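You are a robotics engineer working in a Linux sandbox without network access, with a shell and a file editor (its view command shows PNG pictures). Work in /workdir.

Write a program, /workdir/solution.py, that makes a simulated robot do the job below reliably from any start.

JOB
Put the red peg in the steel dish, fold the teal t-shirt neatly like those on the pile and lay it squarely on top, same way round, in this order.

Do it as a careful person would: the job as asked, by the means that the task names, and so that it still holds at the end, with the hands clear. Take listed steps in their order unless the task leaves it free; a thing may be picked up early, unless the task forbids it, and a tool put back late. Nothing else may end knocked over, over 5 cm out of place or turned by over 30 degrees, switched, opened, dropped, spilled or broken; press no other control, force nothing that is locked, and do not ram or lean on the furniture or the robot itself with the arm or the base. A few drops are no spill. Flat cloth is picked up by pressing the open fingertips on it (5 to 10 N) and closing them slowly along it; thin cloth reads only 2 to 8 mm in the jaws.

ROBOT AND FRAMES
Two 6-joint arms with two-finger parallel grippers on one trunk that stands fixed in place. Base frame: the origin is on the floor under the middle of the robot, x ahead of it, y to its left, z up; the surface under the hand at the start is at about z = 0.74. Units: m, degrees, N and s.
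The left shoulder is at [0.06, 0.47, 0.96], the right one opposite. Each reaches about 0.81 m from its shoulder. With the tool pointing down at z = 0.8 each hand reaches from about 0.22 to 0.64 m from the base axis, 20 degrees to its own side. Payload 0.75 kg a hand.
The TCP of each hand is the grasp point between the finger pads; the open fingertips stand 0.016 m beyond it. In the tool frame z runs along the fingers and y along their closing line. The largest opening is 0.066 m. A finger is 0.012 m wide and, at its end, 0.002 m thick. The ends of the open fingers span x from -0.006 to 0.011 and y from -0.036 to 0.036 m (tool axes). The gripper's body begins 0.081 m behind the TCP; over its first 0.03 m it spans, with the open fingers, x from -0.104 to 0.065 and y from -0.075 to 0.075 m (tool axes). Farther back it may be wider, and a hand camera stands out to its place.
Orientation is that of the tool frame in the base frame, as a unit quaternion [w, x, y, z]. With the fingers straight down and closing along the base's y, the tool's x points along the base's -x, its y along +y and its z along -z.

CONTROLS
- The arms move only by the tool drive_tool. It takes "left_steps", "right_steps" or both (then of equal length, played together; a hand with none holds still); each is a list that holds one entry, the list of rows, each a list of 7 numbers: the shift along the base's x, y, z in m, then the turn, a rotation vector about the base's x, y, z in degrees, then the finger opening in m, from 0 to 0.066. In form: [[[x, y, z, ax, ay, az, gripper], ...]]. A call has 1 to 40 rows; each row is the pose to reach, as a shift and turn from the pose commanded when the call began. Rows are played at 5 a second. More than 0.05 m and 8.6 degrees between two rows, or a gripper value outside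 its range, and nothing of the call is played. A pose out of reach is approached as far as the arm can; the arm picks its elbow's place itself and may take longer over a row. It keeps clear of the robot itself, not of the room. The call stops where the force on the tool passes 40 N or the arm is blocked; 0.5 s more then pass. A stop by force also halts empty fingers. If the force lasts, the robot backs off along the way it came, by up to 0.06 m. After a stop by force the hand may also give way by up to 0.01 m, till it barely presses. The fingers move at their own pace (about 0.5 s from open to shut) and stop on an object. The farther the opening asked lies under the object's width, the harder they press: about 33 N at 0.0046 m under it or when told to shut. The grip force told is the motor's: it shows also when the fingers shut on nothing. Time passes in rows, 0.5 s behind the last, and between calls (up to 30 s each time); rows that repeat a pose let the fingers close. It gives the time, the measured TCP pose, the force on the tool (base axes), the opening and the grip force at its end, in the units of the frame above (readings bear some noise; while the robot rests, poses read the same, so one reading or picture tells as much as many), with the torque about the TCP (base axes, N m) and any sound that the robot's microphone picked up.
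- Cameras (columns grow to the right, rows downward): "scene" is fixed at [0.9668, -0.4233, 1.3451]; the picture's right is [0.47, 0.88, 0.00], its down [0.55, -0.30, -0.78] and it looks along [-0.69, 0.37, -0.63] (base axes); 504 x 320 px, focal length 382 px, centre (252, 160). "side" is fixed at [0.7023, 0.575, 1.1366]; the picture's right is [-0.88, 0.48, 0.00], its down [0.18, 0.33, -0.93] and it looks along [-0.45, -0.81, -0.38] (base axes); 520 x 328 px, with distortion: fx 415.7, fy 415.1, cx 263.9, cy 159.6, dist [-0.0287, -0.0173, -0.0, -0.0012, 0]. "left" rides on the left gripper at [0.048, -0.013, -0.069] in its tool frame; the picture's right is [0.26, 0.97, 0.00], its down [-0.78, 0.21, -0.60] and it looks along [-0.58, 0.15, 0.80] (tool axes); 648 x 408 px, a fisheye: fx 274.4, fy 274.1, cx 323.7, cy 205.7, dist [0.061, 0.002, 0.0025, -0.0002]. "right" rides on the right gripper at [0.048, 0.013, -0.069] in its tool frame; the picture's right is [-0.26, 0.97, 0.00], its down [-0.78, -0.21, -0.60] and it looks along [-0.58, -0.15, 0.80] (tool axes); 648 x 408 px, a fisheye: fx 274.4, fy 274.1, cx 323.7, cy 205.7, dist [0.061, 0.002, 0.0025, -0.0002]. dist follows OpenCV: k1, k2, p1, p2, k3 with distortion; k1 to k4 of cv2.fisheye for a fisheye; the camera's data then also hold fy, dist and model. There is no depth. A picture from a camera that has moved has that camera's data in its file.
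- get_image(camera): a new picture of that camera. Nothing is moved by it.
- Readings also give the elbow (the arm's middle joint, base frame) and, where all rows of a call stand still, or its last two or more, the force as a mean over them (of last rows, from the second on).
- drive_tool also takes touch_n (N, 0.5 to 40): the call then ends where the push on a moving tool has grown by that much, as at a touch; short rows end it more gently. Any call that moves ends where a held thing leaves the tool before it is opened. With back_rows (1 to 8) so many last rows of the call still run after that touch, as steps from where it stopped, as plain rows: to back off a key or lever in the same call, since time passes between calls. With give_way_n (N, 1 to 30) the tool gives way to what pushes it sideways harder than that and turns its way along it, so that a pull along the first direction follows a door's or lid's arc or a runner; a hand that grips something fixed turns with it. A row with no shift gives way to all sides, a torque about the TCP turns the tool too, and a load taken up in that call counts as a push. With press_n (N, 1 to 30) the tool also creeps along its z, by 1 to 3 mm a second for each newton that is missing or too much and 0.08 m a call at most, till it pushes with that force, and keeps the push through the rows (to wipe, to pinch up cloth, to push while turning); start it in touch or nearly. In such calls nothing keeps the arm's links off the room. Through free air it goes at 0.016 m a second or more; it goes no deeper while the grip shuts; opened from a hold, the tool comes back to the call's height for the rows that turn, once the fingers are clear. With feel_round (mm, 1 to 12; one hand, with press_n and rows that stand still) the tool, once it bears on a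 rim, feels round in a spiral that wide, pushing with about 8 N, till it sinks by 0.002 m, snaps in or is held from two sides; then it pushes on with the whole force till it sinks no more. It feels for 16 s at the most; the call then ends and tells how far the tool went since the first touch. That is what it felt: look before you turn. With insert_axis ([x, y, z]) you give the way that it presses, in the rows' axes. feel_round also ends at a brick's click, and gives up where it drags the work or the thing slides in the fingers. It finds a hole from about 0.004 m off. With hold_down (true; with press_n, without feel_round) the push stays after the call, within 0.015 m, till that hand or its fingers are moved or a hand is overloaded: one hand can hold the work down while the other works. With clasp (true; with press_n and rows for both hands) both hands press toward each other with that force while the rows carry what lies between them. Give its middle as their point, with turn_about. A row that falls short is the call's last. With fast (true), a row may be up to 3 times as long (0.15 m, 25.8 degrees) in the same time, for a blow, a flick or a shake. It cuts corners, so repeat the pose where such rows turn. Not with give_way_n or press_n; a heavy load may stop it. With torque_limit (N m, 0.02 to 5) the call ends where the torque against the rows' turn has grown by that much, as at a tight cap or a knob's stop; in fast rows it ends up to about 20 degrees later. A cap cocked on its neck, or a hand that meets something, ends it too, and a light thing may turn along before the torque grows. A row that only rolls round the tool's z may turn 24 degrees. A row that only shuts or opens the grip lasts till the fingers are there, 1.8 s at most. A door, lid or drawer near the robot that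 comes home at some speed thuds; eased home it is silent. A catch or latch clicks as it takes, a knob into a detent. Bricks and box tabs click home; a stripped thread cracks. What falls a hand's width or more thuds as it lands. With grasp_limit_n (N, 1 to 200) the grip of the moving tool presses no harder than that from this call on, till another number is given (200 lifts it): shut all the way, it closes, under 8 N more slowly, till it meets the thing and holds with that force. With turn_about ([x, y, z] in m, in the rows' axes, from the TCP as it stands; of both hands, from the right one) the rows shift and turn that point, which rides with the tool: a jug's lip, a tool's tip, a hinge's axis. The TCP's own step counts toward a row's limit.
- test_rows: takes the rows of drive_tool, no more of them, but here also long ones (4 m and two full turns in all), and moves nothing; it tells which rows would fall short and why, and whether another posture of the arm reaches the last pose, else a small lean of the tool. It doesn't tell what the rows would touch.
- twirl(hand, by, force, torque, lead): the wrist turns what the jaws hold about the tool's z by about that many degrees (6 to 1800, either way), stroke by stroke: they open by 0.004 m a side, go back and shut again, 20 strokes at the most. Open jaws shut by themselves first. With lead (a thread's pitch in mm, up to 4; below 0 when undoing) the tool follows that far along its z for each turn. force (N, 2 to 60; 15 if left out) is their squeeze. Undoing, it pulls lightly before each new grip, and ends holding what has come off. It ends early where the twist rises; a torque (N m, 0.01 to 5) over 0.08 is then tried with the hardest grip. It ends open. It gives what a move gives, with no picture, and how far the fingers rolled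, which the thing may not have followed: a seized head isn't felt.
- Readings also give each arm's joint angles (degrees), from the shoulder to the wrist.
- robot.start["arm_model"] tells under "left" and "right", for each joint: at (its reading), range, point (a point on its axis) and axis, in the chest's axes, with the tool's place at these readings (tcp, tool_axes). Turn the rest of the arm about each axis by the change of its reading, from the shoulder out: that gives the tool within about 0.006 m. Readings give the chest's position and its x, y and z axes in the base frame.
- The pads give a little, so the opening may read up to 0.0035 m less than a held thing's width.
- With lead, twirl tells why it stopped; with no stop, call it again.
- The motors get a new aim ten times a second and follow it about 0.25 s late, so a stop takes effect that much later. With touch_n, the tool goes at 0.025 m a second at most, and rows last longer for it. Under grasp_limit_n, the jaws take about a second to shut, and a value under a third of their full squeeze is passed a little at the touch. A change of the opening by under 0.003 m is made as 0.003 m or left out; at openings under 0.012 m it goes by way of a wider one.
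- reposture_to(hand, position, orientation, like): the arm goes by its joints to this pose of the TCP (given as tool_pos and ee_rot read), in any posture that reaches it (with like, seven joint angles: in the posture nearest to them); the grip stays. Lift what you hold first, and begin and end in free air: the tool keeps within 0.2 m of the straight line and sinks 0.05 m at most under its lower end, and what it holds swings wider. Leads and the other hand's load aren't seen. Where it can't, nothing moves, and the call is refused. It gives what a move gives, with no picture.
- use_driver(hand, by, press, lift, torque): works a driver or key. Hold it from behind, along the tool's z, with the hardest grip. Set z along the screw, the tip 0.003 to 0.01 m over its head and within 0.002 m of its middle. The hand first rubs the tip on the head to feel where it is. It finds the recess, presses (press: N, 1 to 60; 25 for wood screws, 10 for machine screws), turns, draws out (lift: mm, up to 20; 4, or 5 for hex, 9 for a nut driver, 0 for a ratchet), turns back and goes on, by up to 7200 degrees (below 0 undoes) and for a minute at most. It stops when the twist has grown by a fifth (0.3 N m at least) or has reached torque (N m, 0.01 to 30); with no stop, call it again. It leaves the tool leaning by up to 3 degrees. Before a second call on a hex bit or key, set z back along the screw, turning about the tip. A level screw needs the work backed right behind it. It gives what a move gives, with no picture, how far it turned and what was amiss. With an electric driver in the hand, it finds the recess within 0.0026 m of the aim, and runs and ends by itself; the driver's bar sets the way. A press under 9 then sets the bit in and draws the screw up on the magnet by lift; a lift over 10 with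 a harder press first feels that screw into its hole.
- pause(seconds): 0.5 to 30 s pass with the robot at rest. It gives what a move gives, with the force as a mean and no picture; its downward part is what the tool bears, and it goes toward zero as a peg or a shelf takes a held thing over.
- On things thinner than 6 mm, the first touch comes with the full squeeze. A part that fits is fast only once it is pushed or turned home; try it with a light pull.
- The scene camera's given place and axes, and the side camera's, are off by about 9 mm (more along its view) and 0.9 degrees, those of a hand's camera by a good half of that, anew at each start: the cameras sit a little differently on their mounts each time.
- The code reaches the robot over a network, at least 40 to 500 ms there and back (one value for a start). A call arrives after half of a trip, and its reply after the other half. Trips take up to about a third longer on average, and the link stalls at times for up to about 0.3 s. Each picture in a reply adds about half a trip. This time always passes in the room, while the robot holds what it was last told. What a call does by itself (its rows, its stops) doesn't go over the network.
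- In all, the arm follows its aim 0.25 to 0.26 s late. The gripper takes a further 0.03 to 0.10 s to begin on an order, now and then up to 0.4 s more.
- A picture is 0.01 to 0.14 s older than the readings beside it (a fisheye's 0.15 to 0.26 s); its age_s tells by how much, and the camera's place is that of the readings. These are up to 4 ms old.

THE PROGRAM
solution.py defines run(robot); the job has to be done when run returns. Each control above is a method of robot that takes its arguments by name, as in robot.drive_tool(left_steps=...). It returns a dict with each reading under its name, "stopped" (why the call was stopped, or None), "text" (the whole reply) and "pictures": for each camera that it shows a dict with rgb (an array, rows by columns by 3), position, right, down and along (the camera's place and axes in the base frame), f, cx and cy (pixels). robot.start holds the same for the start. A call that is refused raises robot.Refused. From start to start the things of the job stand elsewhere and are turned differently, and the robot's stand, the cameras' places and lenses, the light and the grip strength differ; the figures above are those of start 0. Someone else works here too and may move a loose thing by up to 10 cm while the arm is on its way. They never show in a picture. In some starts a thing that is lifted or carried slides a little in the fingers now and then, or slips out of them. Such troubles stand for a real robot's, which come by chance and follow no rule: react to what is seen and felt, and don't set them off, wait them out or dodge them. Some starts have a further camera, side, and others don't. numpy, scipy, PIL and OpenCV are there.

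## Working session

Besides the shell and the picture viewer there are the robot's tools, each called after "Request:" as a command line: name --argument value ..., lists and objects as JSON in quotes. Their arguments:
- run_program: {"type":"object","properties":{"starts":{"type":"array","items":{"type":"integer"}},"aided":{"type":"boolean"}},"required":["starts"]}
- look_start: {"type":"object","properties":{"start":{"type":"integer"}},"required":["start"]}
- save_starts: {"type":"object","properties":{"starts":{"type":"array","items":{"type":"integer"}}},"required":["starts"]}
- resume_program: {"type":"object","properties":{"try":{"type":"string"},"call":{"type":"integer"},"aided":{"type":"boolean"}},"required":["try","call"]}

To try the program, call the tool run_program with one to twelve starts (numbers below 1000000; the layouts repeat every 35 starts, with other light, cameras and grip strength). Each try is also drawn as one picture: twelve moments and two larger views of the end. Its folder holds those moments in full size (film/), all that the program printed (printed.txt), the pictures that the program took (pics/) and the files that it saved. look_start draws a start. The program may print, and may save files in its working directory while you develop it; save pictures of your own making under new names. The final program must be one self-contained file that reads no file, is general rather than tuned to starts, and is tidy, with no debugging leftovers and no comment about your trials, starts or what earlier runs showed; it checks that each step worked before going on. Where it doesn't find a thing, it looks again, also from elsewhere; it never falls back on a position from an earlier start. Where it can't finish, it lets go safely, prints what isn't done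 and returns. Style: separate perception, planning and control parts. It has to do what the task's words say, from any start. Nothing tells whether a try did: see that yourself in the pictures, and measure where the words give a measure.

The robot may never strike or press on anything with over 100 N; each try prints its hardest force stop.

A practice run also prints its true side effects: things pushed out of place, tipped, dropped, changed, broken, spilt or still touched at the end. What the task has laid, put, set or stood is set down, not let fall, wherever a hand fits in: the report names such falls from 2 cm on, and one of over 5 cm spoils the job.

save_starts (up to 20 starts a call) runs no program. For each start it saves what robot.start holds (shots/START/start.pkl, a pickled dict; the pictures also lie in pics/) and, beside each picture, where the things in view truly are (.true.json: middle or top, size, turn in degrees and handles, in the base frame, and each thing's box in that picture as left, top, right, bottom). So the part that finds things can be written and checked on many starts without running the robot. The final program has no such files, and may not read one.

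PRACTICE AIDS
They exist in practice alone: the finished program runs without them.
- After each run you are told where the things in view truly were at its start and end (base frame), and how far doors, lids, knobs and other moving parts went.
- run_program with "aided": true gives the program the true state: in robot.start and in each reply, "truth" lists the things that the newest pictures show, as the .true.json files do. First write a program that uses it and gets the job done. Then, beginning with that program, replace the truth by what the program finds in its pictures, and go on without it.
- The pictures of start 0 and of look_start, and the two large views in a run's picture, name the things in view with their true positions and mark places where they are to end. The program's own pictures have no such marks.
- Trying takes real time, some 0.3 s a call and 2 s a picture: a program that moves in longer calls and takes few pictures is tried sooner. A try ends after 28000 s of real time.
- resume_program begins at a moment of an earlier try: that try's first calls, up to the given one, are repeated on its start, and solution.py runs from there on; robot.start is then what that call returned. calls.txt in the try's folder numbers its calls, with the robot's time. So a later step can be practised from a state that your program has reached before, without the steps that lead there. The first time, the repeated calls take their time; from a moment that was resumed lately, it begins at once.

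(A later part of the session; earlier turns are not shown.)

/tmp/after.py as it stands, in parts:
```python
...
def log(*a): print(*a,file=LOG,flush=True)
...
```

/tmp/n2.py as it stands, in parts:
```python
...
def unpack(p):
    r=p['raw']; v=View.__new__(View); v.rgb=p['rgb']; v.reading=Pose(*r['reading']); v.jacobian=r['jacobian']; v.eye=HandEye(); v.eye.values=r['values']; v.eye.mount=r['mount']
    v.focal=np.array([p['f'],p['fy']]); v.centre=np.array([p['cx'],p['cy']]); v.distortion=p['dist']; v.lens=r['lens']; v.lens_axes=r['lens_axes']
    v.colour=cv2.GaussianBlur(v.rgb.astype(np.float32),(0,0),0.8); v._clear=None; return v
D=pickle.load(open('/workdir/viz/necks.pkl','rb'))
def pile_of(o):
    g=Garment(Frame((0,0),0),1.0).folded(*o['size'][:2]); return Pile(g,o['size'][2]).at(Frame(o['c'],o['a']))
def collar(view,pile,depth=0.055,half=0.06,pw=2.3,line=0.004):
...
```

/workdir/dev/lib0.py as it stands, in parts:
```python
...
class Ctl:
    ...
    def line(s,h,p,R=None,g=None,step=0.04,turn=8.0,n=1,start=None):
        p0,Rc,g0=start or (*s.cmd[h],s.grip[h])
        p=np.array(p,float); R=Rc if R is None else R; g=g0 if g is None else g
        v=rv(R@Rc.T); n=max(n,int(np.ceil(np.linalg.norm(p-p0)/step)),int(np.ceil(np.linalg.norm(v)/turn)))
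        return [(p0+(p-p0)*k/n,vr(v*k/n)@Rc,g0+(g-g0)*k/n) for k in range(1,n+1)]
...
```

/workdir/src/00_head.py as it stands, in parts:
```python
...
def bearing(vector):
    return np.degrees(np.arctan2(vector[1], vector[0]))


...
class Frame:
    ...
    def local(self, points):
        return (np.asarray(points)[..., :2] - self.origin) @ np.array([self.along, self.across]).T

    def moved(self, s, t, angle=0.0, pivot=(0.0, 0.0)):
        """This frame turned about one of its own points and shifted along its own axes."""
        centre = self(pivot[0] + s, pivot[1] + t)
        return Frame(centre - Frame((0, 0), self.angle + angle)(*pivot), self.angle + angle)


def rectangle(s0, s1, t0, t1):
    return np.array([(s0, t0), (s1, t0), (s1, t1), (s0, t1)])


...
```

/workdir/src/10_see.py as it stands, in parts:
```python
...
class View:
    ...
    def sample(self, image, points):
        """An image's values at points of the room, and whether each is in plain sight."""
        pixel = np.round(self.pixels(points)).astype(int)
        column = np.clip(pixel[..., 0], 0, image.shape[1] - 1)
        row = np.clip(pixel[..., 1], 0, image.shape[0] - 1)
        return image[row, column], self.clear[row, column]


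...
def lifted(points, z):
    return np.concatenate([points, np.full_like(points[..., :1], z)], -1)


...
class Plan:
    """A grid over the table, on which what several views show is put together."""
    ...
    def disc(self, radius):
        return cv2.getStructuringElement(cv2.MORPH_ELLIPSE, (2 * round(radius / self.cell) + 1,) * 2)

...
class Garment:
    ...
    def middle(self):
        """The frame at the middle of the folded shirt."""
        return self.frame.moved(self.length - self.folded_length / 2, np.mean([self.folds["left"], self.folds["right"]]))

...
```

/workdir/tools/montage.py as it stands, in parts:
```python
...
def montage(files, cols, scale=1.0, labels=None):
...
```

```bash
cd /workdir; cat src/40_job.py
```

```text
# ======================================================================================
# The job
# ======================================================================================

# Views of the whole table: for each hand a spot, a height, a yaw and a tilt.
SURVEY = ((((0.32, 0.20), 0.27, 0, 0), ((0.30, -0.15), 0.27, 0, 0)),
          (((0.50, 0.22), 0.20, 0, 12), ((0.48, -0.14), 0.20, 20, 15)),
          (((0.50, 0.27), 0.16, -80, 20), ((0.45, -0.10), 0.18, 80, 25)),
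          (((0.30, 0.30), 0.17, -60, 10), ((0.31, -0.05), 0.17, 60, 15)))
# Spots and yaws from which the right hand looks over its side of the table.
LOOKOUTS = (((0.33, -0.38), 80), ((0.40, -0.33), 0), ((0.36, -0.46), -20), ((0.36, -0.22), -70),
            ((0.50, -0.36), -80), ((0.45, -0.15), 30))
# Where the shirt is brought for each fold, so that both hands reach its edge and the fold's far side.
FOR_LEFT_FOLD = Frame((0.47, -0.10), 84)
FOR_RIGHT_FOLD = Frame((0.32, -0.11), 90)
FOR_WAIST_FOLD = Frame((0.379, -0.08), 54)
# Where the middles of the folded shirt and of the pile must be for both hands to reach both.
FOR_LIFTING = Frame((0.32, 0.115), 150)
FOR_LAYING = (0.325, -0.155)


class Job:
    def __init__(self, robot):
        self.rig = Rig(robot)
        self.shirt = self.pile = self.peg = self.dish = None
        self.to_do = {"peg": "put the red peg in the steel dish", "fold": "fold the teal t-shirt",
                      "lay": "lay the t-shirt squarely on the pile"}

    def do(self):
        self.get_bearings()
        self.put_peg_in_dish()
        del self.to_do["peg"]
        self.fold_shirt()
        del self.to_do["fold"]
        self.turn_bundle()
        self.look_at_pile()
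        home = self.pile.shirt.middle
        self.to_do["pile"] = "put the pile back in its place"
        try:
            self.fetch_pile()
            self.lay_on_pile()
        finally:
            self.rig.let_go()
            self.return_pile(home)
        self.check_peg()

    # ---- Looking round ----

    def get_bearings(self):
        """Find the shirt, the hands' errors, the pile, the dish and the peg."""
        rig = self.rig
        tag('cal')  #DEV
        views = [rig.view(hand, rig.robot.start) for hand in HANDS]
        for higher in (0.0, 0.03, 0.06):
            for poses in SURVEY:
                views += rig.look({hand: raised(hand_pose(*pose), higher) for hand, pose in zip(HANDS, poses)})
            for hand in HANDS:
                rig[hand].eye.mount = find_mount([view for view in views if view.eye is rig[hand].eye])
            self.shirt, quality = calibrate(views, [rig[hand].eye for hand in HANDS])
            show(self.shirt, quality)  #DEV
            if quality > 0.7:
                break
            views = []
        else:
            raise GiveUp("the teal t-shirt is not seen lying spread out")
        tag('side')  #DEV
        views = [view for view in views if view.eye is rig["right"].eye]
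        for lookouts in zip(LOOKOUTS[::2], LOOKOUTS[1::2]):
            views = [rig.look({"right": look_pose("right", spot, yaw, 0.32)})[0] for spot, yaw in lookouts] + views
            self.pile = find_pile(views[:4], self.shirt.scale)
            if self.pile:
                break
            views = []
        else:
            raise GiveUp("the pile is not seen")
        self.dish = find_dish(views) or self.look_for("steel dish", find_dish)
        self.peg = self.see_peg(views) or self.look_for("red peg", self.see_peg)
        report(self)  #DEV

    def look_for(self, name, find, near=None, yaw=-80):
        """Look from one place after another, first round a spot if one is given, till a thing is found."""
        looks = [] if near is None else [(near, yaw, 0.22, near), (near, wrap(yaw + 90, 180), 0.3, near)]
        for spot, yaw, height, around in looks + [(spot, yaw, 0.3, None) for spot, yaw in LOOKOUTS]:
            opening = 0.0 if self.rig.holds("right") else OPEN
            found = find(self.rig.look({"right": look_pose("right", spot, yaw, height, opening)}), around)
            if found:
                return found
        raise GiveUp(f"the {name} is not seen")

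    # ---- The peg ----

    def see_peg(self, views, near=None):
        return find_peg(views, self.pile, near)

    def put_peg_in_dish(self):
        for _ in range(6):
            held_at = self.pick_peg()
            if held_at is not None:
                self.set_peg_down(held_at)
            if self.peg_is_in_dish(self.peg.origin if held_at is None else self.dish.origin):
                return
        raise GiveUp("the peg does not stay in the fingers or in the dish")

    def pick_peg(self):
        """Close in on the peg and lift it; gives the height at which it was gripped, or None."""
        rig = self.rig
        tag('peg')  #DEV
        yaw = wrap(self.peg.angle - 20, 180) + 20
        for height in (0.12, 0.05, 0.05, 0.05):
            views = rig.look({"right": raised(reaching_pose("right", self.peg.origin, 0.003, tool_axes(yaw), OPEN), height)})
            peg = self.see_peg(views, self.peg.origin)
            if peg is None or height < 0.1 and np.linalg.norm(peg.origin - self.peg.origin) > 0.04:
                rig.rise(["right"], 0.15 - height)
                return None
            shift, self.peg = np.linalg.norm(peg.origin - self.peg.origin), peg
            yaw += wrap(peg.angle - yaw, 180)
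            if height < 0.1 and shift < 0.015:
                break
        grip = reaching_pose("right", self.peg.origin, 0.003, tool_axes(yaw), 0.04)
        rig.move({"right": raised(grip, 0.025)})
        if rig.move({"right": grip}, step=0.01, trust=0.0):
            rig.move({"right": [grip._replace(opening=0.0)] * 3}, trust=0.0)
        held_at = rig["right"].tip[2] - TABLE
        rig.rise(["right"], 0.10, None if rig.holds("right", 0.006) else 0.04)
        return held_at if rig.holds("right", 0.006) else None

    def set_peg_down(self, held_at):
        rig = self.rig
        tag('dish')  #DEV
        self.dish = self.look_for("steel dish", find_dish, self.dish.origin, wrap(self.dish.angle + 45, 180) - 45)
        report(self)  #DEV
        down = reaching_pose("right", self.dish.origin, held_at + 0.006, tool_axes(wrap(self.dish.angle + 45, 180) - 45))
        rig.go({"right": raised(down, 0.07)})
        if rig.holds("right"):
            rig.move({"right": down}, step=0.012, trust=0.0)
            rig.move({"right": [rig["right"].aim._replace(opening=0.028)] * 3}, trust=0.0)
            rig.rise(["right"], 0.07)

    def peg_is_in_dish(self, near):
        tag('peg check')  #DEV
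        self.peg = self.look_for("red peg", self.see_peg, near)
        if np.linalg.norm(self.peg.origin - self.dish.origin) > 0.15:
            return False
        self.dish = find_dish([self.rig.view("right")], near) or self.look_for("steel dish", find_dish, self.dish.origin)
        report(self)  #DEV
        return lies_in(self.peg, self.dish)

    def check_peg(self):
        self.to_do["peg"] = "put the red peg in the steel dish"
        if not self.peg_is_in_dish(self.dish.origin):
            self.put_peg_in_dish()
        del self.to_do["peg"]

    # ---- Handling the shirt ----

    def find_shirt(self, swing=0.0, least=0.45):
        """Look at the shirt and fit its outline anew; it may be turned by up to swing from what is expected."""
        shirt = self.shirt
        first, last = shirt.outline[:, 0].min(), shirt.outline[:, 0].max()
        if "waist" in shirt.folds:
            spots = {"left": (shirt.middle.origin + [0.0, 0.04], -20), "right": (shirt.middle.origin + [0.0, -0.2], 0)}
        else:
            spots = {"left": (shirt.frame(last - 0.11, 0.015), shirt.frame.angle - 90),
                     "right": (shirt.frame(first + 0.025, 0.015), shirt.frame.angle - 90)}
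        for spots, slack in ((spots, 14), ({"left": ((0.40, 0.22), 0), "right": ((0.36, -0.10), 0)}, 26),
                             ({"left": ((0.34, 0.14), -50), "right": ((0.44, -0.18), 50)}, 38)):
            height = 0.25 if "waist" in shirt.folds else 0.3
            views = self.rig.look({hand: look_pose(hand, spot, yaw, height) for hand, (spot, yaw) in spots.items()})
            self.shirt, quality = search(views, shirt, np.arange(min(swing, 0) - slack, max(swing, 0) + slack, 3))
            show(self.shirt, quality)  #DEV
            if quality > least:
                return
        raise GiveUp("the t-shirt does not lie as it should")

    def slide(self, goal, spots, yaws, splay=0.0):
        """Press the fingertips on two spots of the shirt, slide it to another frame and look where it has got to."""
        rig, swing = self.rig, wrap(self.shirt.frame.angle - goal.angle)
        paths = slide_paths(self.shirt.frame, goal, {hand: np.array(spot) for hand, spot in spots.items()}, yaws,
                            0.006 + 8 * self.shirt.thickness ** 2, splay)
        rig.go({hand: raised(path[0], 0.1) for hand, path in paths.items()})
        rig.press_along(paths, 6)
        rig.rise(HANDS, 0.06)
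        self.shirt = self.shirt.but(goal)
        if "waist" in self.shirt.folds:
            self.shirt = self.shirt.folded(self.pile.shirt.width, self.pile.shirt.folded_length)
        tag(('rot', 'slid', 'strip', 'turned')[len(self.shirt.folds)])  #DEV
        self.find_shirt(swing, 0.4)

    def bring(self, goal, spots, yaws, tolerance):
        """Slide the shirt till both its ends are where the goal has them; yaws are those at the goal."""
        ends = np.array([(0, 0), (self.shirt.length, 0)])
        for _ in range(4):
            if np.linalg.norm(self.shirt.frame.place(ends) - goal.place(ends), axis=1).max() < tolerance:
                return
            tag('slide%d' % (1 + len(self.shirt.folds)))  #DEV
            swing = wrap(self.shirt.frame.angle - goal.angle)
            self.slide(goal, spots, {hand: yaw + swing for hand, yaw in yaws.items()})
        raise GiveUp("the t-shirt does not slide within reach")

    def pinch(self, pinches, least):
        """Pinch the shirt's edge so that the cloth reads least or more; gives the grips, or None with the hands open."""
        rig, shirt, hands = self.rig, self.shirt, list(pinches)
        grips, frames = {}, dict.fromkeys(hands, shirt.frame)
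        name = TAG[0]  #DEV
        for deeper, share in ((0.0, 1.0), (0.006, 0.75), (0.012, 0.4)):
            tag(name + ' hover')  #DEV
            guesses = {hand: EdgeGrip(hand, frames[hand], pinches[hand], deeper) for hand in hands}
            views = rig.look({hand: grip.at_edge(0.045 + shirt.thickness)._replace(opening=OPEN)
                              for hand, grip in guesses.items()})
            fits = {hand: align([view], shirt, pinches[hand].point, 0.015, 0.003) for hand, view in zip(hands, views)}
            for hand, (seen, quality) in fits.items(): log('  local', hand, ((seen.frame(*pinches[hand].point) - shirt.frame(*pinches[hand].point)) * 1000).round(), round(quality, 2))  #DEV
            if min(quality for _, quality in fits.values()) < 0.2:
                break
            frames.update({hand: seen.frame for hand, (seen, _) in fits.items()})
            grips.update({hand: EdgeGrip(hand, frames[hand], pinches[hand], deeper) for hand in hands})
            rig.move({hand: grips[hand].at_edge(0.02 + shirt.thickness) for hand in hands})
            rig.press_along({hand: [grips[hand].at_edge(0.006 + shirt.thickness / 5, shut) for shut in np.linspace(0, 1, 9)]
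                             for hand in hands}, 7)
            tag(name + ' pinch'); [rig.view(hand) for hand in hands]  #DEV
            hands = [hand for hand in hands if not rig.holds(hand, least * share)]
            if not hands:
                return grips
            log('  MISSED', hands)  #DEV
            self.open_and_rise(hands)
        self.open_and_rise(HANDS)
        return None

    def open_and_rise(self, hands):
        self.rig.move({hand: [self.rig[hand].aim._replace(opening=0.022)] * 3 for hand in hands})
        self.rig.rise(hands, 0.05)

    def lift(self, paths, earlier=None, **options):
        """Take pinched cloth along paths. If it slips from a hand, lay it back the way it came, let go and give False."""
        rig = self.rig
        if rig.follow(paths, holding=True, **options):
            return True
        log('  SLIPPED')  #DEV
        last = rig.progress(paths)
        ways = {hand: (earlier[hand] if earlier else []) + path[:last + 1] for hand, path in paths.items()}
        rig.follow({hand: [raised(pose, 0.01) for pose in way[::-1]] for hand, way in ways.items()}, step=0.03)
        self.open_and_rise(HANDS)
        return False

    def release(self, direction, opening):
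        self.rig.follow({hand: release_path(hand, self.rig[hand].aim, direction, opening) for hand in HANDS})

    # ---- Folding ----

    def fold_shirt(self):
        """Fold the shirt, which lies on its face: both sides over the back, then the hem up to the collar."""
        for fold in (self.fold_left, self.fold_right, self.fold_waist):
            for _ in range(4):
                done = fold()
                tag(('rot', 'near', 'far', 'half')[len(self.shirt.folds)])  #DEV
                self.find_shirt()
                if done:
                    break
            else:
                raise GiveUp("the cloth does not stay in the fingers")

    def fold_left(self):
        self.bring(FOR_LEFT_FOLD, {"left": (0.35, 0.06), "right": (0.06, -0.07)}, {"left": 46, "right": 86}, 0.08)
        tag('near')  #DEV
        return self.fold_side("left")

    def fold_right(self):
        self.bring(FOR_RIGHT_FOLD, {"left": (0.39, -0.03), "right": (0.05, -0.025)}, {"left": -16, "right": 54}, 0.03)
        tag('far')  #DEV
        return self.fold_side("right")

    def fold_side(self, name):
        fold = SideFold(self.shirt, name, self.pile.shirt.width)
        grips = self.pinch(fold.pinches, 0.002)
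        if not grips:
            return False
        paths = fold.over(grips)
        if not self.lift(part(paths, 0, 6), step=0.03, trust=0.9):
            return False
        self.rig.follow(part(paths, 6), step=0.03)
        self.release(fold.direction, 0.014)
        self.shirt = fold.result
        return True

    def fold_waist(self):
        rig, size = self.rig, (self.pile.shirt.width, self.pile.shirt.folded_length)
        self.shirt = self.shirt.centred()
        self.bring(FOR_WAIST_FOLD, {"left": (0.415, 0.0), "right": (0.04, 0.0)}, {"left": -36, "right": 44}, 0.05)
        tag('half')  #DEV
        shirt = self.shirt = self.shirt.centred()
        fold = WaistFold(shirt, size[1])
        rig.go(fold.approach)
        grips = self.pinch(fold.pinches, 0.002)
        if not grips:
            return False
        paths = fold.up(grips)
        if not self.lift(part(paths, 0, 5), step=0.03):
            return False
        rig.follow(part(paths, 5), step=0.03, trust=0.9)
        tag('half lifted'); scene(rig)  #DEV
        frame = find_drawn([rig.view(hand) for hand in HANDS], shirt, fold.HEIGHT)
        rig.trace(fold.over(grips, frame), 9, step=0.03)
        tag('half landed'); scene(rig); [rig.view(hand) for hand in HANDS]; log('  LAND', [frame.local(rig[hand].tip).round(3) for hand in HANDS], 'slant', [round(np.degrees(np.arcsin(rig[hand].pose.axes[:2, 2] @ frame.along))) for hand in HANDS])  #DEV
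        self.release(frame.along, 0.016)
        rig.go({"left": hand_pose((0.38, 0.22), 0.25, -160), "right": hand_pose((0.42, -0.15), 0.25, -36)})
        self.shirt = Garment(frame, shirt.scale).folded(*size)
        return True

    def turn_bundle(self):
        """Slide the folded shirt round till its fold faces away from the robot."""
        for _ in range(6):
            middle = self.shirt.middle
            angle, shift = wrap(FOR_LIFTING.angle - middle.angle), FOR_LIFTING.origin - middle.origin
            log('  middle', middle.origin.round(3))  #DEV
            if abs(angle) < 14 and np.linalg.norm(shift) < 0.025:
                return
            tag('slide4')  #DEV
            share = 1 / np.ceil(abs(angle) / 66 + 1e-6)
            direction = 85 - angle * share / 2
            spots = spots_abreast(self.shirt, direction)
            goal = Frame(middle.origin + share * shift, middle.angle + share * angle)
            self.slide(goal.moved(*-np.mean(list(spots.values()), 0)), spots, dict.fromkeys(HANDS, direction - 90), 14)
        raise GiveUp("the folded t-shirt does not slide within reach")

    # ---- The pile ----

    def look_at_pile(self):
        tag('end' if self.pile.covered else 'pile')  #DEV
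        self.rig.go({"left": look_pose("left", (0.34, 0.24), -60, 0.25)})
        middle = self.pile.shirt.middle.origin
        for spot, yaw in (((middle + [0.03, 0], 0), (middle + [0.03, -0.03], 60)) + LOOKOUTS):
            found = find_pile(self.rig.look({"right": look_pose("right", spot, yaw, 0.32)}), self.shirt.scale, self.pile)
            if found:
                self.pile = found
                report(self)  #DEV
                return
        raise GiveUp("the pile is not seen")

    def push_pile(self, hand, goal, tilts):
        """Push the pile sideways by its lowest shirt."""
        rig = self.rig
        for room in (0.0, 0.02, 0.04):
            approach, path = push_path(self.pile, goal, tilts, room)
            rig.go({hand: raised(approach, 0.12)})
            if not rig.move({hand: raised(approach, 0.025)}, step=0.03):
                continue
            if not rig.move({hand: approach}, step=0.012, trust=0.0):
                # Something low stands close behind the pile: slant down between the two.
                rig.move({hand: drawn_back(path[0], -0.004)}, step=0.008, trust=0.0)
                path = path[1:]
            short = rig[hand].pose.tcp[2] - approach.tcp[2]
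            if short < 0.012:
                # Where the table has stopped the fingers early, the path is raised so that they do not scrape.
                rig.trace({hand: [raised(pose, np.clip(short, 0, 0.005)) for pose in path]}, 5, trust=0.3)
                rig.move({hand: drawn_back(rig[hand].aim, 0.01)})
                self.pile = self.pile.at(goal)
                break
        rig.rise([hand], 0.13)

    def fetch_pile(self):
        """Bring the pile to where the left hand reaches it too."""
        goal = Frame(FOR_LAYING, self.pile.shirt.middle.angle)
        for _ in range(3):
            tag('push')  #DEV
            self.push_pile("right", goal, (20, 25))
            self.look_at_pile()
            if self.pile.shirt.middle.origin[1] > goal.origin[1] - 0.02:
                return
        raise GiveUp("the pile does not slide within reach")

    def return_pile(self, home):
        """Push the pile back, with the left hand till the right one gets behind it, and no nearer than that one reaches."""
        home = Frame(np.maximum(home.origin, [0.305, -np.inf]), home.angle)
        for _ in range(4):
            middle = self.pile.shirt.middle
            if np.linalg.norm((middle.origin - home.origin) / [0.04, 0.022]) < 1:
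                del self.to_do["pile"]
                return
            tag('return')  #DEV
            if middle.origin[1] > -0.19:
                share = (-0.21 - middle.origin[1]) / (home.origin[1] - middle.origin[1])
                self.rig.go({"right": look_pose("right", middle.origin + [0.03, -0.1])})
                self.push_pile("left", Frame(middle.origin + share * (home.origin - middle.origin), middle.angle), (38, 38))
                self.rig.go({"left": look_pose("left", (0.34, 0.24), -60, 0.25)})
            self.push_pile("right", home, (27, 36) if middle.origin[1] > home.origin[1] else (20, 25))
            self.look_at_pile()
            rig = self.rig; tag('endside'); rig.look({"right": hand_pose(home.origin + [0.03, 0.22], 0.14, 90, -15)}); scene(rig); [log('  FINAL', t) for t in rig.shown.get('truth', []) if 'shirt' in t['name']]  #DEV
        raise GiveUp("the pile does not slide back")

    def lay_on_pile(self):
        for _ in range(3):
            if self.carry_over():
                break
            self.find_shirt(least=0.35)
            self.turn_bundle()
        else:
            raise GiveUp("the folded t-shirt does not stay in the fingers")
        rig, pile = self.rig, self.pile
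        self.pile = Pile(pile.shirt, pile.top + 0.015, covered=True)
        tag('on pile')  #DEV
        rig.go({"left": look_pose("left", pile.shirt.middle.origin + [0.03, 0.3], 30, 0.2)})
        views = [rig.look({"right": look_pose("right", pile.shirt.middle.origin + [0.02, 0], yaw, 0.32)})[0]
                 for yaw in (70, 0)]
        self.shirt, quality = align(views, pile.shirt, base=pile.top - 0.01)
        show(self.shirt, quality); log('  OFF', pile.shirt.middle.local(self.shirt.middle.origin).round(3), round(wrap(self.shirt.middle.angle - pile.shirt.middle.angle)), 'size', round(self.shirt.width, 3), round(self.shirt.folded_length, 3)); [log('  END', t) for t in rig.shown.get('truth', []) if 'shirt' in t['name']]  #DEV
        if quality > 0.3 and np.abs(pile.shirt.middle.local(self.shirt.middle.origin)).max() < 0.025:
            del self.to_do["lay"]

    def carry_over(self):
        """Take the folded shirt from the table to the pile; gives False, with the shirt on the table, if that fails."""
        rig = self.rig
        tag('bundle')  #DEV
        views = rig.look({"left": look_pose("left", self.shirt.middle.origin + [0.02, 0.05], -60, 0.25),
                          "right": look_pose("right", self.pile.shirt.middle.origin + [0.03, -0.03], 60, 0.3)})
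        shirt, quality = align(views[:1], self.shirt, slack=0.006)
        show(shirt, quality)  #DEV
        if quality < 0.35:
            return False
        self.shirt = shirt
        laying = Laying(shirt, self.pile)
        rig.go(laying.approach)
        grips = self.pinch(laying.pinches, 0.004)
        if not grips:
            return False
        laying.take(grips, {hand: rig[hand].tip for hand in HANDS})
        log('  grips', [shirt.frame.local(rig[hand].tip).round(3) for hand in HANDS], 'aside', round(shirt.frame.local(laying.centre)[1] - laying.middle, 3), 'length', round(laying.length, 3))  #DEV
        if not self.lift(laying.up(), step=0.03, trust=0.9):
            return False
        tag('hanging'); scene(rig); [rig.view(hand) for hand in HANDS]  #DEV
        if not self.lift(laying.across(), laying.up(), step=0.02, trust=0.9):
            return False
        miss = self.draw_onto_pile(laying)
        if abs(miss) > 0.011 and all(map(rig.holds, HANDS)):
            laying.steer(miss)
            rig.follow(laying.back_up(), step=0.03, trust=0.9)
            self.draw_onto_pile(laying)
        self.release(-laying.goal.along, 0.024)
        return True

    def draw_onto_pile(self, laying):
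        """Lay the hanging shirt down without letting go; gives how far to the right its collar's end is seen to lie."""
        rig = self.rig
        for margin in (0.045, 0.02):
            rig.follow(laying.lowered(margin), step=0.015, trust=0.9)
        tag('over'); scene(rig)  #DEV
        rig.trace(laying.down(), 7, step=0.02)
        tag('laying'); scene(rig); rig.view('left')  #DEV
        out = overhang(rig.view("right"), self.pile)
        log('  OVERHANG', out and round(out, 3), 'skew', round(laying.skew, 1))  #DEV
        return 0.0 if out is None else out - 0.002


def run(robot):
    job = Job(robot)
    try:
        job.do()
    except (GiveUp, robot.Refused, ValueError) as reason:
        print(f"Stopped: {reason}.")
        with suppress(robot.Refused):
            job.rig.let_go()
    print("Not done: " + "; ".join(job.to_do.values()) + "." if job.to_do else "Done.")
```

```bash
cd /workdir; cat tools/necks.py; cat tools/stubs.py; cat tools/tt.py; cat dev/dbg.py; ls runs | cut -d_ -f1 | sort | uniq -c | tail -12
```

```text
import sys,pickle,re,glob,os; sys.path.insert(0,'tools')
import numpy as np
out=[]
for d in sorted(glob.glob('runs/02[2-9]_start*')):
    if not os.path.exists(d+'/log.txt'): continue
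    L=open(d+'/log.txt').read().split('\n')
    E={(x:=eval(l[6:]))['name']:x for l in L if l.startswith('  END')}
    if 'teal t-shirt' not in E: continue
    i=L.index('== on pile'); m=[re.search(r'pile \(\(\[(.*?)\], (\S+)\), array\(\[(.*?)\]',l) for l in L[:i] if 'THINGS' in l][-1]
    A=pickle.load(open(d+'/pics.pkl','rb'))
    out.append(dict(name=d[5:].replace('_start','/'),E=E,c=np.array(eval(m[1])),a=float(m[2]),size=np.array(eval(m[3])),
        top=[p for t,k,p in A if t=='on pile' and k=='right'],lay={k:p for t,k,p in A if t=='laying' and k!='scene'},
        over=[l for l in L if 'OVERHANG' in l]))
    del A
pickle.dump(out,open('viz/necks.pkl','wb')); print(len(out),[o['name'] for o in out])
def _F(n,off=0): t=f.T[n]; return S.Frame(t['centre'],t['yaw']+off)
S.find_peg=lambda *a,**k:_F('red peg'); S.find_dish=lambda *a,**k:_F('steel dish')
S.find_pile=lambda *a,**k:S.Pile(S.Garment(_F('folded orange t-shirt',90).moved(-0.3375,0),1.0).folded(0.189,0.229),0.80)
S.align=lambda v,g,*a,**k:(g,1.0)
S.find_dish.score=1
_n=[0]
def _al(v,g,*a,**k): _n[0]+=1; return g,1.0+1e-4*_n[0]
S.align=_al
_fp=S.find_pile
S.find_pile=lambda v,s,known=None:known or _fp()
_st={'peg':None}
_put=S.Job.set_peg_down
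def _p(j,h): _put(j,h); _st['peg']=j.dish
S.Job.set_peg_down=_p
S.find_peg=lambda *a,**k:_st['peg'] or _F('red peg')
_h=S.Rig.holds
S.Rig.holds=lambda s,h,least=0:s[h].aim.opening<0.001
_ov=iter([0.03,-0.05,0.0,0,0,0,0])
S.overhang=lambda *a:next(_ov)
import sys,numpy as np
# lines: start  teal centre(2) 4 corners(12) neck(3) orange(2) yaw
for l in sys.stdin:
    v=l.replace('[',' ').replace(']',' ').replace(',',' ').split()
    if not v: continue
    k=v[0]; v=np.array(v[1:],float); a=np.radians(v[-1]+90); R=np.array([[np.cos(a),np.sin(a)],[-np.sin(a),np.cos(a)]]); c=v[-3:-1]
    P=v[:18].reshape(6,3); L=np.c_[(P[:,:2]-c)@R.T,P[:,2]-0.802]*1000
    f=lambda p:'(%4.0f %4.0f %3.0f)'%tuple(p)
    print(k,'mid',f(L[0]),'hem',f(L[1]),f(L[2]),'sleeves',f(L[3]),f(L[4]),'neck',f(L[5]))
import pickle,time
V={}
LOG=open('log.txt','w')
def log(*a): print(*a,file=LOG,flush=True)
BODY=np.array([[x,y,z] for x,yy in((-0.104,0.04),(-0.03,0.075),(0.065,0.075)) for y in(-yy,yy) for z in(-0.081,-0.111)])
PICS=[]; TAG=['']
def tag(t): TAG[0]=t; log('==',t)
def truth(r,name):
    for t in r.get('truth',[]):
        if t['name']==name: return t
_cf=Arm.command_for
def cf(s,pose):
    c=_cf(s,pose); q=s.aim_joints; e=np.linalg.norm(s.chain.forward(q)[0]+s.eye.error(s.aim_jacobian)[:3]-pose.tcp)
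    if not hasattr(s,'n'): s.n=0
    s.n+=(e>0.006 or abs(q[5])>168)
    if s.n>12: return c
    if e>0.006 or q[1]>67.5 or q[2]<12: log('  UNREACHABLE',s.hand,np.round(pose.tcp,3),round(e,3),q.round())
    if abs(q[4])<15: log('  WRIST',s.hand,np.round(pose.tcp,3),q.round())
    if abs(q[5])>168: log('  ROLL',s.hand,np.round(pose.tcp,3),q.round())
    B=pose.tcp+BODY@pose.axes.T
    if ((B[:,0]<0.162)&(B[:,2]<0.905)).any(): log('  PLATE',s.hand,np.round(pose.tcp,3))
    if B[:,2].min()<0.755: log('  TABLE',s.hand,np.round(pose.tcp,3))
    return c
Arm.command_for=cf
JL=[]; ROWS={}; _rf=Arm.rows_for
def rf(s,poses):
    r=_rf(s,poses); ROWS[s.hand].append(r); return r
Arm.rows_for=rf
_mv=Rig.move; NCALL=[0]
def mv(s,paths,**kw):
    pre={h:tuple(s[h].reading) for h in paths}
    for h in paths: ROWS[h]=[]
    ok=_mv(s,paths,**kw); r=s.reply
    for h in paths:
        a=s[h]; log(f"t={r['clock']:.1f} {h} tip {np.round(a.tip,3)} err {np.round((a.pose.tcp-a.aim.tcp)*1000)} dR {np.round(turn_between(a.aim.axes,a.pose.axes),1)} F {a.force} w {r[h+'_width']}")
    for h in paths: JL.append((h,kw.get('press_n',0),ok,s[h].joints,s[h].aim_joints,s[h].lag.copy(),s[h].jacobian[2],pre[h],ROWS[h]))
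    ex=[l for l in r['text'].split('\n') if l and not l.startswith(('clock','left_','right_','chest','left joints','right joints','stops so far'))and 'stops so far' not in l]
    if ex or not ok: log('  !!',ok,r['stopped'],ex)
    return ok
Rig.move=mv
_vw=Rig.view
def vw(s,hand,reply=None):
    v=_vw(s,hand,reply); PICS.append((TAG[0],hand,v if TAG[0]=='cal' else pack(v))); sh=truth(s.shown,'teal t-shirt')
    if sh and str(sh)!=getattr(s,'lastsh',''): s.lastsh=str(sh); log('  truth',{k:x for k,x in sh.items() if k not in('name','corners','box')})
    return v
Rig.view=vw
def scene(rig):
    r=rig.robot.get_image(camera='scene')
    if 'pictures' in r: PICS.append((TAG[0],'scene',r['pictures']['scene']))
def pack(v):
    if isinstance(v,dict): return v
    p=v.pose; A=v.lens_axes@p.axes.T
    return dict(rgb=v.rgb,position=v.cast(np.zeros(3))[0],right=A[0],down=A[1],along=A[2],f=v.focal[0],fy=v.focal[1],cx=v.centre[0],cy=v.centre[1],dist=v.distortion,model='fisheye',clear=np.packbits(v.clear),
            raw=dict(reading=tuple(v.reading),jacobian=v.jacobian,lens=v.lens,lens_axes=v.lens_axes,values=v.eye.values,mount=v.eye.mount))
def dump():
    P=pickle.Pickler(open('pics.pkl','wb')); P.fast=True; P.dump([(t,h,pack(v)) for t,h,v in PICS]); del P; pickle.dump(JL,open('joints.pkl','wb'))
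def show(g,q=None): log('  SHIRT',g.frame.origin.round(3),round(g.frame.angle,1),{k:np.round(v,3).tolist() for k,v in g.folds.items()},'q',q and round(q,2))
def which(robot):
    return min(STARTS,key=lambda k:np.abs(np.array(STARTS[k])-robot.start['left_tool_pos']).sum())
_run=run
def run(robot):
    import traceback
    try: main(robot)
    except Exception:
        log(traceback.format_exc()); print('EXC',traceback.format_exc().split('\n')[-2])
    finally: dump()
def report(j):
    f=lambda F:F and (F.origin.round(3).tolist(),round(F.angle))
    log('  THINGS peg',f(j.peg),'dish',f(j.dish),'pile',j.pile and (f(j.pile.shirt.middle),np.round([j.pile.shirt.width,j.pile.shirt.folded_length,j.pile.top],3)))
def main(robot):
    V.update(VAR.get(which(robot),{})); log(V); _run(robot)
_rp=reaching_pose
def reaching_pose(hand,spot,height,axes,opening=0.0):
    p=_rp(hand,spot,height,axes,opening); d=np.linalg.norm((p.tcp+p.axes@FINGERTIP)[:2]-spot)
    if d>0.003: log('  UNREACHED',hand,np.round(spot,3),round(height,3),round(d,3))
    return p
      1 017
     12 018
     12 019
     12 020
     12 021
     12 022
     12 023
     12 024
     12 025
     12 026
      3 027
      3 028
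```

```bash
cd /workdir; cat > /tmp/n4.py <<'EOF'
import sys; sys.path.insert(0,'/tmp')
from n2 import *
for o in D:
    p=pile_of(o); t=o['E']['teal t-shirt']; F=p.shirt.middle
    C=sorted(t['corners'],key=lambda q:bearing(F.local(q)))
    print(o['name'].ljust(14),'neck',(F.local(t['neck'])*1e3).round(),'corners',*[(F.local(c)*1e3).round() for c in C], len(o['top']))
EOF
python3 /tmp/n4.py
```

```text
022/0          neck [107.  20.] corners [-87. -89.] [ 103. -100.] [ 87. 104.] [-100.   82.] 2
022/1          neck [109. -62.] corners [-99. -70.] [ 107. -103.] [ 92. 116.] [-83.  72.] 2
022/10         neck [123.  16.] corners [-81. -68.] [118. -72.] [113. 106.] [-88.  85.] 2
022/11         neck [109. -35.] corners [-98. -79.] [  87. -120.] [93. 87.] [-83.  80.] 2
022/3          neck [109. -27.] corners [-95. -76.] [  93. -105.] [ 86. 100.] [-89.  80.] 2
022/4          neck [125.   2.] corners [-78. -84.] [110. -97.] [117.  93.] [-88.  85.] 2
022/5          neck [120.   9.] corners [-96. -79.] [110. -92.] [99. 99.] [-92.  79.] 2
022/6          neck [109. -31.] corners [-91. -82.] [  83. -114.] [ 81. 112.] [-88.  84.] 2
022/7          neck [114.  -6.] corners [-102.  -93.] [ 98. -94.] [113.  75.] [-103.   75.] 2
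022/8          neck [113.  12.] corners [-94. -82.] [111. -88.] [100.  92.] [-96.  84.] 2
022/9          neck [119.   9.] corners [-91. -95.] [108. -81.] [108. 101.] [-93.  94.] 2
023/0          neck [117.  -1.] corners [-99. -66.] [  96. -107.] [108. 100.] [-88.  91.] 2
023/1          neck [111. -10.] corners [-100.  -82.] [ 94. -98.] [ 83. 111.] [-95.  81.] 2
023/10         neck [107.  -1.] corners [-92. -77.] [103. -96.] [109. 114.] [-86.  83.] 2
023/11         neck [ 94. -10.] corners [-110.  -83.] [  84. -100.] [89. 90.] [-96.  74.] 2
023/2          neck [114.  -5.] corners [-94. -64.] [  90. -100.] [100. 113.] [-88.  94.] 2
023/4          neck [120.  -7.] corners [-103.  -72.] [107. -98.] [116. 112.] [-74.  85.] 2
023/5          neck [120.  15.] corners [-90. -94.] [117. -84.] [ 95. 102.] [-106.   74.] 2
023/6          neck [107.   1.] corners [-100.  -75.] [ 86. -97.] [ 95. 107.] [-91.  84.] 2
023/7          neck [ 94. -10.] corners [-108.  -82.] [  82. -100.] [91. 79.] [-98.  74.] 2
023/8          neck [102.  16.] corners [-100.  -78.] [  78. -107.] [96. 87.] [-102.   77.] 2
023/9          neck [116.  18.] corners [-92. -79.] [  87. -107.] [101. 108.] [-100.   87.] 2
024/12         neck [112.  37.] corners [-91. -79.] [116. -54.] [ 93. 116.] [-95.  81.] 2
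024/13         neck [120. -27.] corners [-95. -75.] [ 105. -105.] [123.  83.] [-84.  78.] 2
024/14         neck [103.  35.] corners [-87. -96.] [ 109. -102.] [109.  90.] [-108.   77.] 2
024/15         neck [111. -19.] corners [-91. -79.] [101. -96.] [107.  81.] [-97.  60.] 2
024/16         neck [120. -18.] corners [-101.  -75.] [119. -88.] [123.  73.] [-84.  81.] 2
024/17         neck [111.  11.] corners [-95. -77.] [106. -78.] [100. 100.] [-87.  78.] 2
024/18         neck [108.  -6.] corners [-110.  -72.] [ 94. -97.] [ 92. 102.] [-97.  80.] 2
024/19         neck [116. -20.] corners [-98. -72.] [ 102. -100.] [117.  71.] [-86.  88.] 2
024/20         neck [114. -10.] corners [-101.  -92.] [106. -90.] [113.  80.] [-103.   75.] 2
024/21         neck [100.  -4.] corners [-100.  -67.] [ 81. -93.] [ 81. 108.] [-97.  76.] 2
024/22         neck [124.   1.] corners [-97. -79.] [110. -89.] [121.  81.] [-82.  92.] 2
024/23         neck [101. -25.] corners [-96. -71.] [ 100. -101.] [97. 97.] [-95.  80.] 2
025/0          neck [90. 19.] corners [-112.  -73.] [ 86. -72.] [ 78. 100.] [-111.   80.] 2
025/24         neck [108.  16.] corners [-92. -78.] [103. -96.] [ 97. 101.] [-102.   73.] 2
025/25         neck [114.   8.] corners [-92. -74.] [ 98. -82.] [106.  89.] [-101.   87.] 2
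025/26         neck [105.  20.] corners [-98. -72.] [ 90. -90.] [96. 97.] [-101.   81.] 2
025/27         neck [123.   2.] corners [-83. -79.] [ 108. -105.] [115. 100.] [-86.  85.] 2
025/28         neck [117.   3.] corners [-90. -86.] [105. -87.] [108.  91.] [-99.  83.] 2
025/29         neck [118.  -2.] corners [-93. -89.] [101. -92.] [108.  98.] [-95.  86.] 2
025/30         neck [ 97. -12.] corners [-113.  -76.] [ 76. -99.] [98. 79.] [-107.   79.] 2
025/31         neck [102.   5.] corners [-107.  -76.] [ 93. -93.] [95. 85.] [-105.   90.] 2
025/32         neck [ 87. -21.] corners [-134.  -76.] [  71. -101.] [86. 79.] [-111.   82.] 2
025/33         neck [115.  -1.] corners [-94. -76.] [ 97. -98.] [107.  97.] [-94.  82.] 2
025/34         neck [107.   2.] corners [-109.  -82.] [ 96. -90.] [102.  93.] [-112.   80.] 2
027/36         neck [110. -20.] corners [-104.  -77.] [  99. -101.] [ 97. 117.] [-100.   72.] 2
027/62         neck [113.   6.] corners [-99. -73.] [  90. -104.] [103.  96.] [-96.  87.] 2
027/64         neck [113.  -9.] corners [-111.  -76.] [ 97. -98.] [111.  82.] [-104.   81.] 2
028/47         neck [122.   3.] corners [-94. -68.] [103. -95.] [116.  94.] [-96.  85.] 2
028/51         neck [87.  6.] corners [-104.  -76.] [ 77. -90.] [86. 87.] [-101.   71.] 2
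028/65         neck [103. -23.] corners [-101.  -73.] [ 93. -93.] [101.  98.] [-89.  88.] 2
```

```bash
cd /workdir; cat > /tmp/n5.py <<'EOF'
import sys; sys.path.insert(0,'/tmp')
from n2 import *
from montage import montage
ims=[];labs=[]
for o in D[-24:]:
    p=pile_of(o); v=unpack(o['top'][0])
    plan = Plan(p.shirt.middle, (-0.14, 0.16), (-0.14, 0.14), 0.0011)
    pts=lifted(plan.points,p.top+0.012)
    im=v.sample(v.rgb,pts)[0].astype(np.float32); im=np.clip(im*170/np.percentile(im[...,1],80),0,255).astype(np.uint8).copy()
    n=p.shirt.middle.local(o['E']['teal t-shirt']['neck']); c,sc=collar(v,p,half=0.066)
    px=lambda q:(int((q[1]+0.14)/0.0011),int((q[0]+0.14)/0.0011))
    cv2.circle(im,px(n),3,(255,255,0),-1); cv2.circle(im,px(c),3,(255,0,255),-1)
    cv2.rectangle(im,px((-.1145,-.0945)),px((.1145,.0945)),(255,255,255),1)
    ims.append(im[::-1,::-1].copy()); labs.append(o['name'])
cv2.imwrite('/workdir/viz/m1.png',montage(ims,6,1.0,labs))
EOF
python3 /tmp/n5.py; cat tools/montage.py
```

```text
import sys, cv2, numpy as np
def montage(files, cols, scale=1.0, labels=None):
    ims=[]
    for i,f in enumerate(files):
        im=cv2.imread(f) if isinstance(f,str) else f
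        if im is None: im=np.zeros((100,100,3),np.uint8)
        im=cv2.resize(im,None,fx=scale,fy=scale,interpolation=cv2.INTER_AREA if scale<1 else cv2.INTER_CUBIC)
        lab=labels[i] if labels else (f if isinstance(f,str) else str(i))
        cv2.putText(im,str(lab)[-40:],(3,12),cv2.FONT_HERSHEY_SIMPLEX,0.4,(0,255,255),1)
        ims.append(im)
    h=max(i.shape[0] for i in ims); w=max(i.shape[1] for i in ims)
    rows=(len(ims)+cols-1)//cols
    out=np.zeros((rows*h,cols*w,3),np.uint8)
    for k,im in enumerate(ims):
        r,c=divmod(k,cols); out[r*h:r*h+im.shape[0],c*w:c*w+im.shape[1]]=im
    return out
if __name__=='__main__':
    out,cols,scale=sys.argv[1],int(sys.argv[2]),float(sys.argv[3])
    cv2.imwrite(out,montage(sys.argv[4:],cols,scale))
```

View /workdir/viz/m1.png

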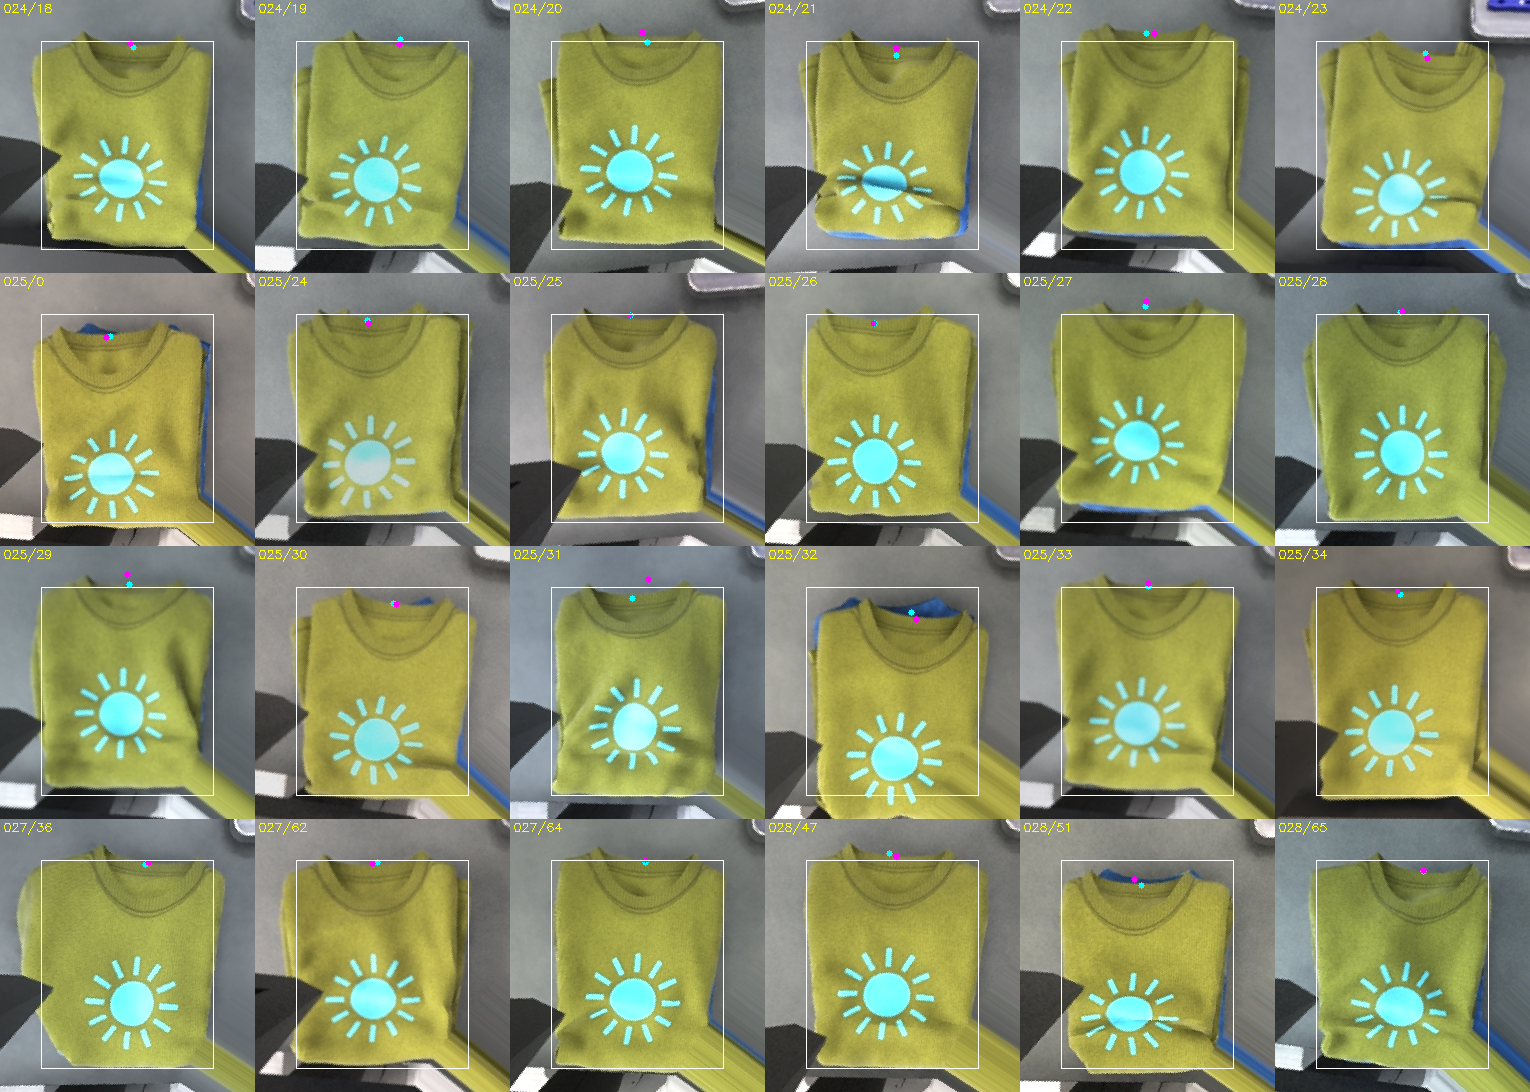

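```bash
cd /workdir; cat > /tmp/n6.py <<'EOF'
import sys; sys.path.insert(0,'/tmp')
from n2 import *
from montage import montage
acc=[]
for o in D:
    p=pile_of(o); v=unpack(o['top'][0]); c,sc=collar(v,p,half=0.066)
    plan = Plan(p.shirt.middle.moved(*c), (-0.09, 0.03), (-0.09, 0.09), 0.0005)
    pts=lifted(plan.points,p.top+0.012)
    light = cv2.GaussianBlur(np.log(v.sample(v.colour[..., 1], pts)[0] + 10), (0, 0), 1.5)
    acc.append(np.minimum(cv2.morphologyEx(light, cv2.MORPH_BLACKHAT, plan.disc(0.005)),0.12))
m=np.mean(acc,0); im=np.clip(m/m.max()*255,0,255).astype(np.uint8); im=cv2.cvtColor(cv2.resize(im,None,fx=2,fy=2),cv2.COLOR_GRAY2BGR)
for s in np.arange(-0.08,0.03,0.02): cv2.line(im,(0,int((s+.09)*4000)),(15,int((s+.09)*4000)),(0,255,0)); cv2.putText(im,'%d'%round(s*1e3),(18,int((s+.09)*4000)+4),0,.4,(0,255,0))
for t in np.arange(-0.08,0.09,0.02): cv2.line(im,(int((t+.09)*4000),0),(int((t+.09)*4000),15),(0,255,0)); cv2.putText(im,'%d'%round(t*1e3),(int((t+.09)*4000)-8,28),0,.4,(0,255,0))
cv2.imwrite('/workdir/viz/m1.png',im)
for t in (0,0.02,0.03,0.04,0.05,0.06):
    col=(m[:,int((t+.09)/.0005)]+m[:,int((-t+.09)/.0005)])/2
    print(t,[(round(-90+i*.5),round(float(col[i]),3)) for i in range(2,len(col)-2) if col[i]==col[max(0,i-6):i+7].max() and col[i]>0.015])
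EOF
python3 /tmp/n6.py
```

```text
0 [(-54, 0.073), (-38, 0.046), (-14, 0.031), (4, 0.033)]
0.02 [(-50, 0.082), (-32, 0.047), (-14, 0.026), (6, 0.024)]
0.03 [(-46, 0.097), (-24, 0.039), (-13, 0.022), (4, 0.02)]
0.04 [(-38, 0.103), (-6, 0.079)]
0.05 [(-27, 0.103), (4, 0.026)]
0.06 [(-11, 0.072)]
```

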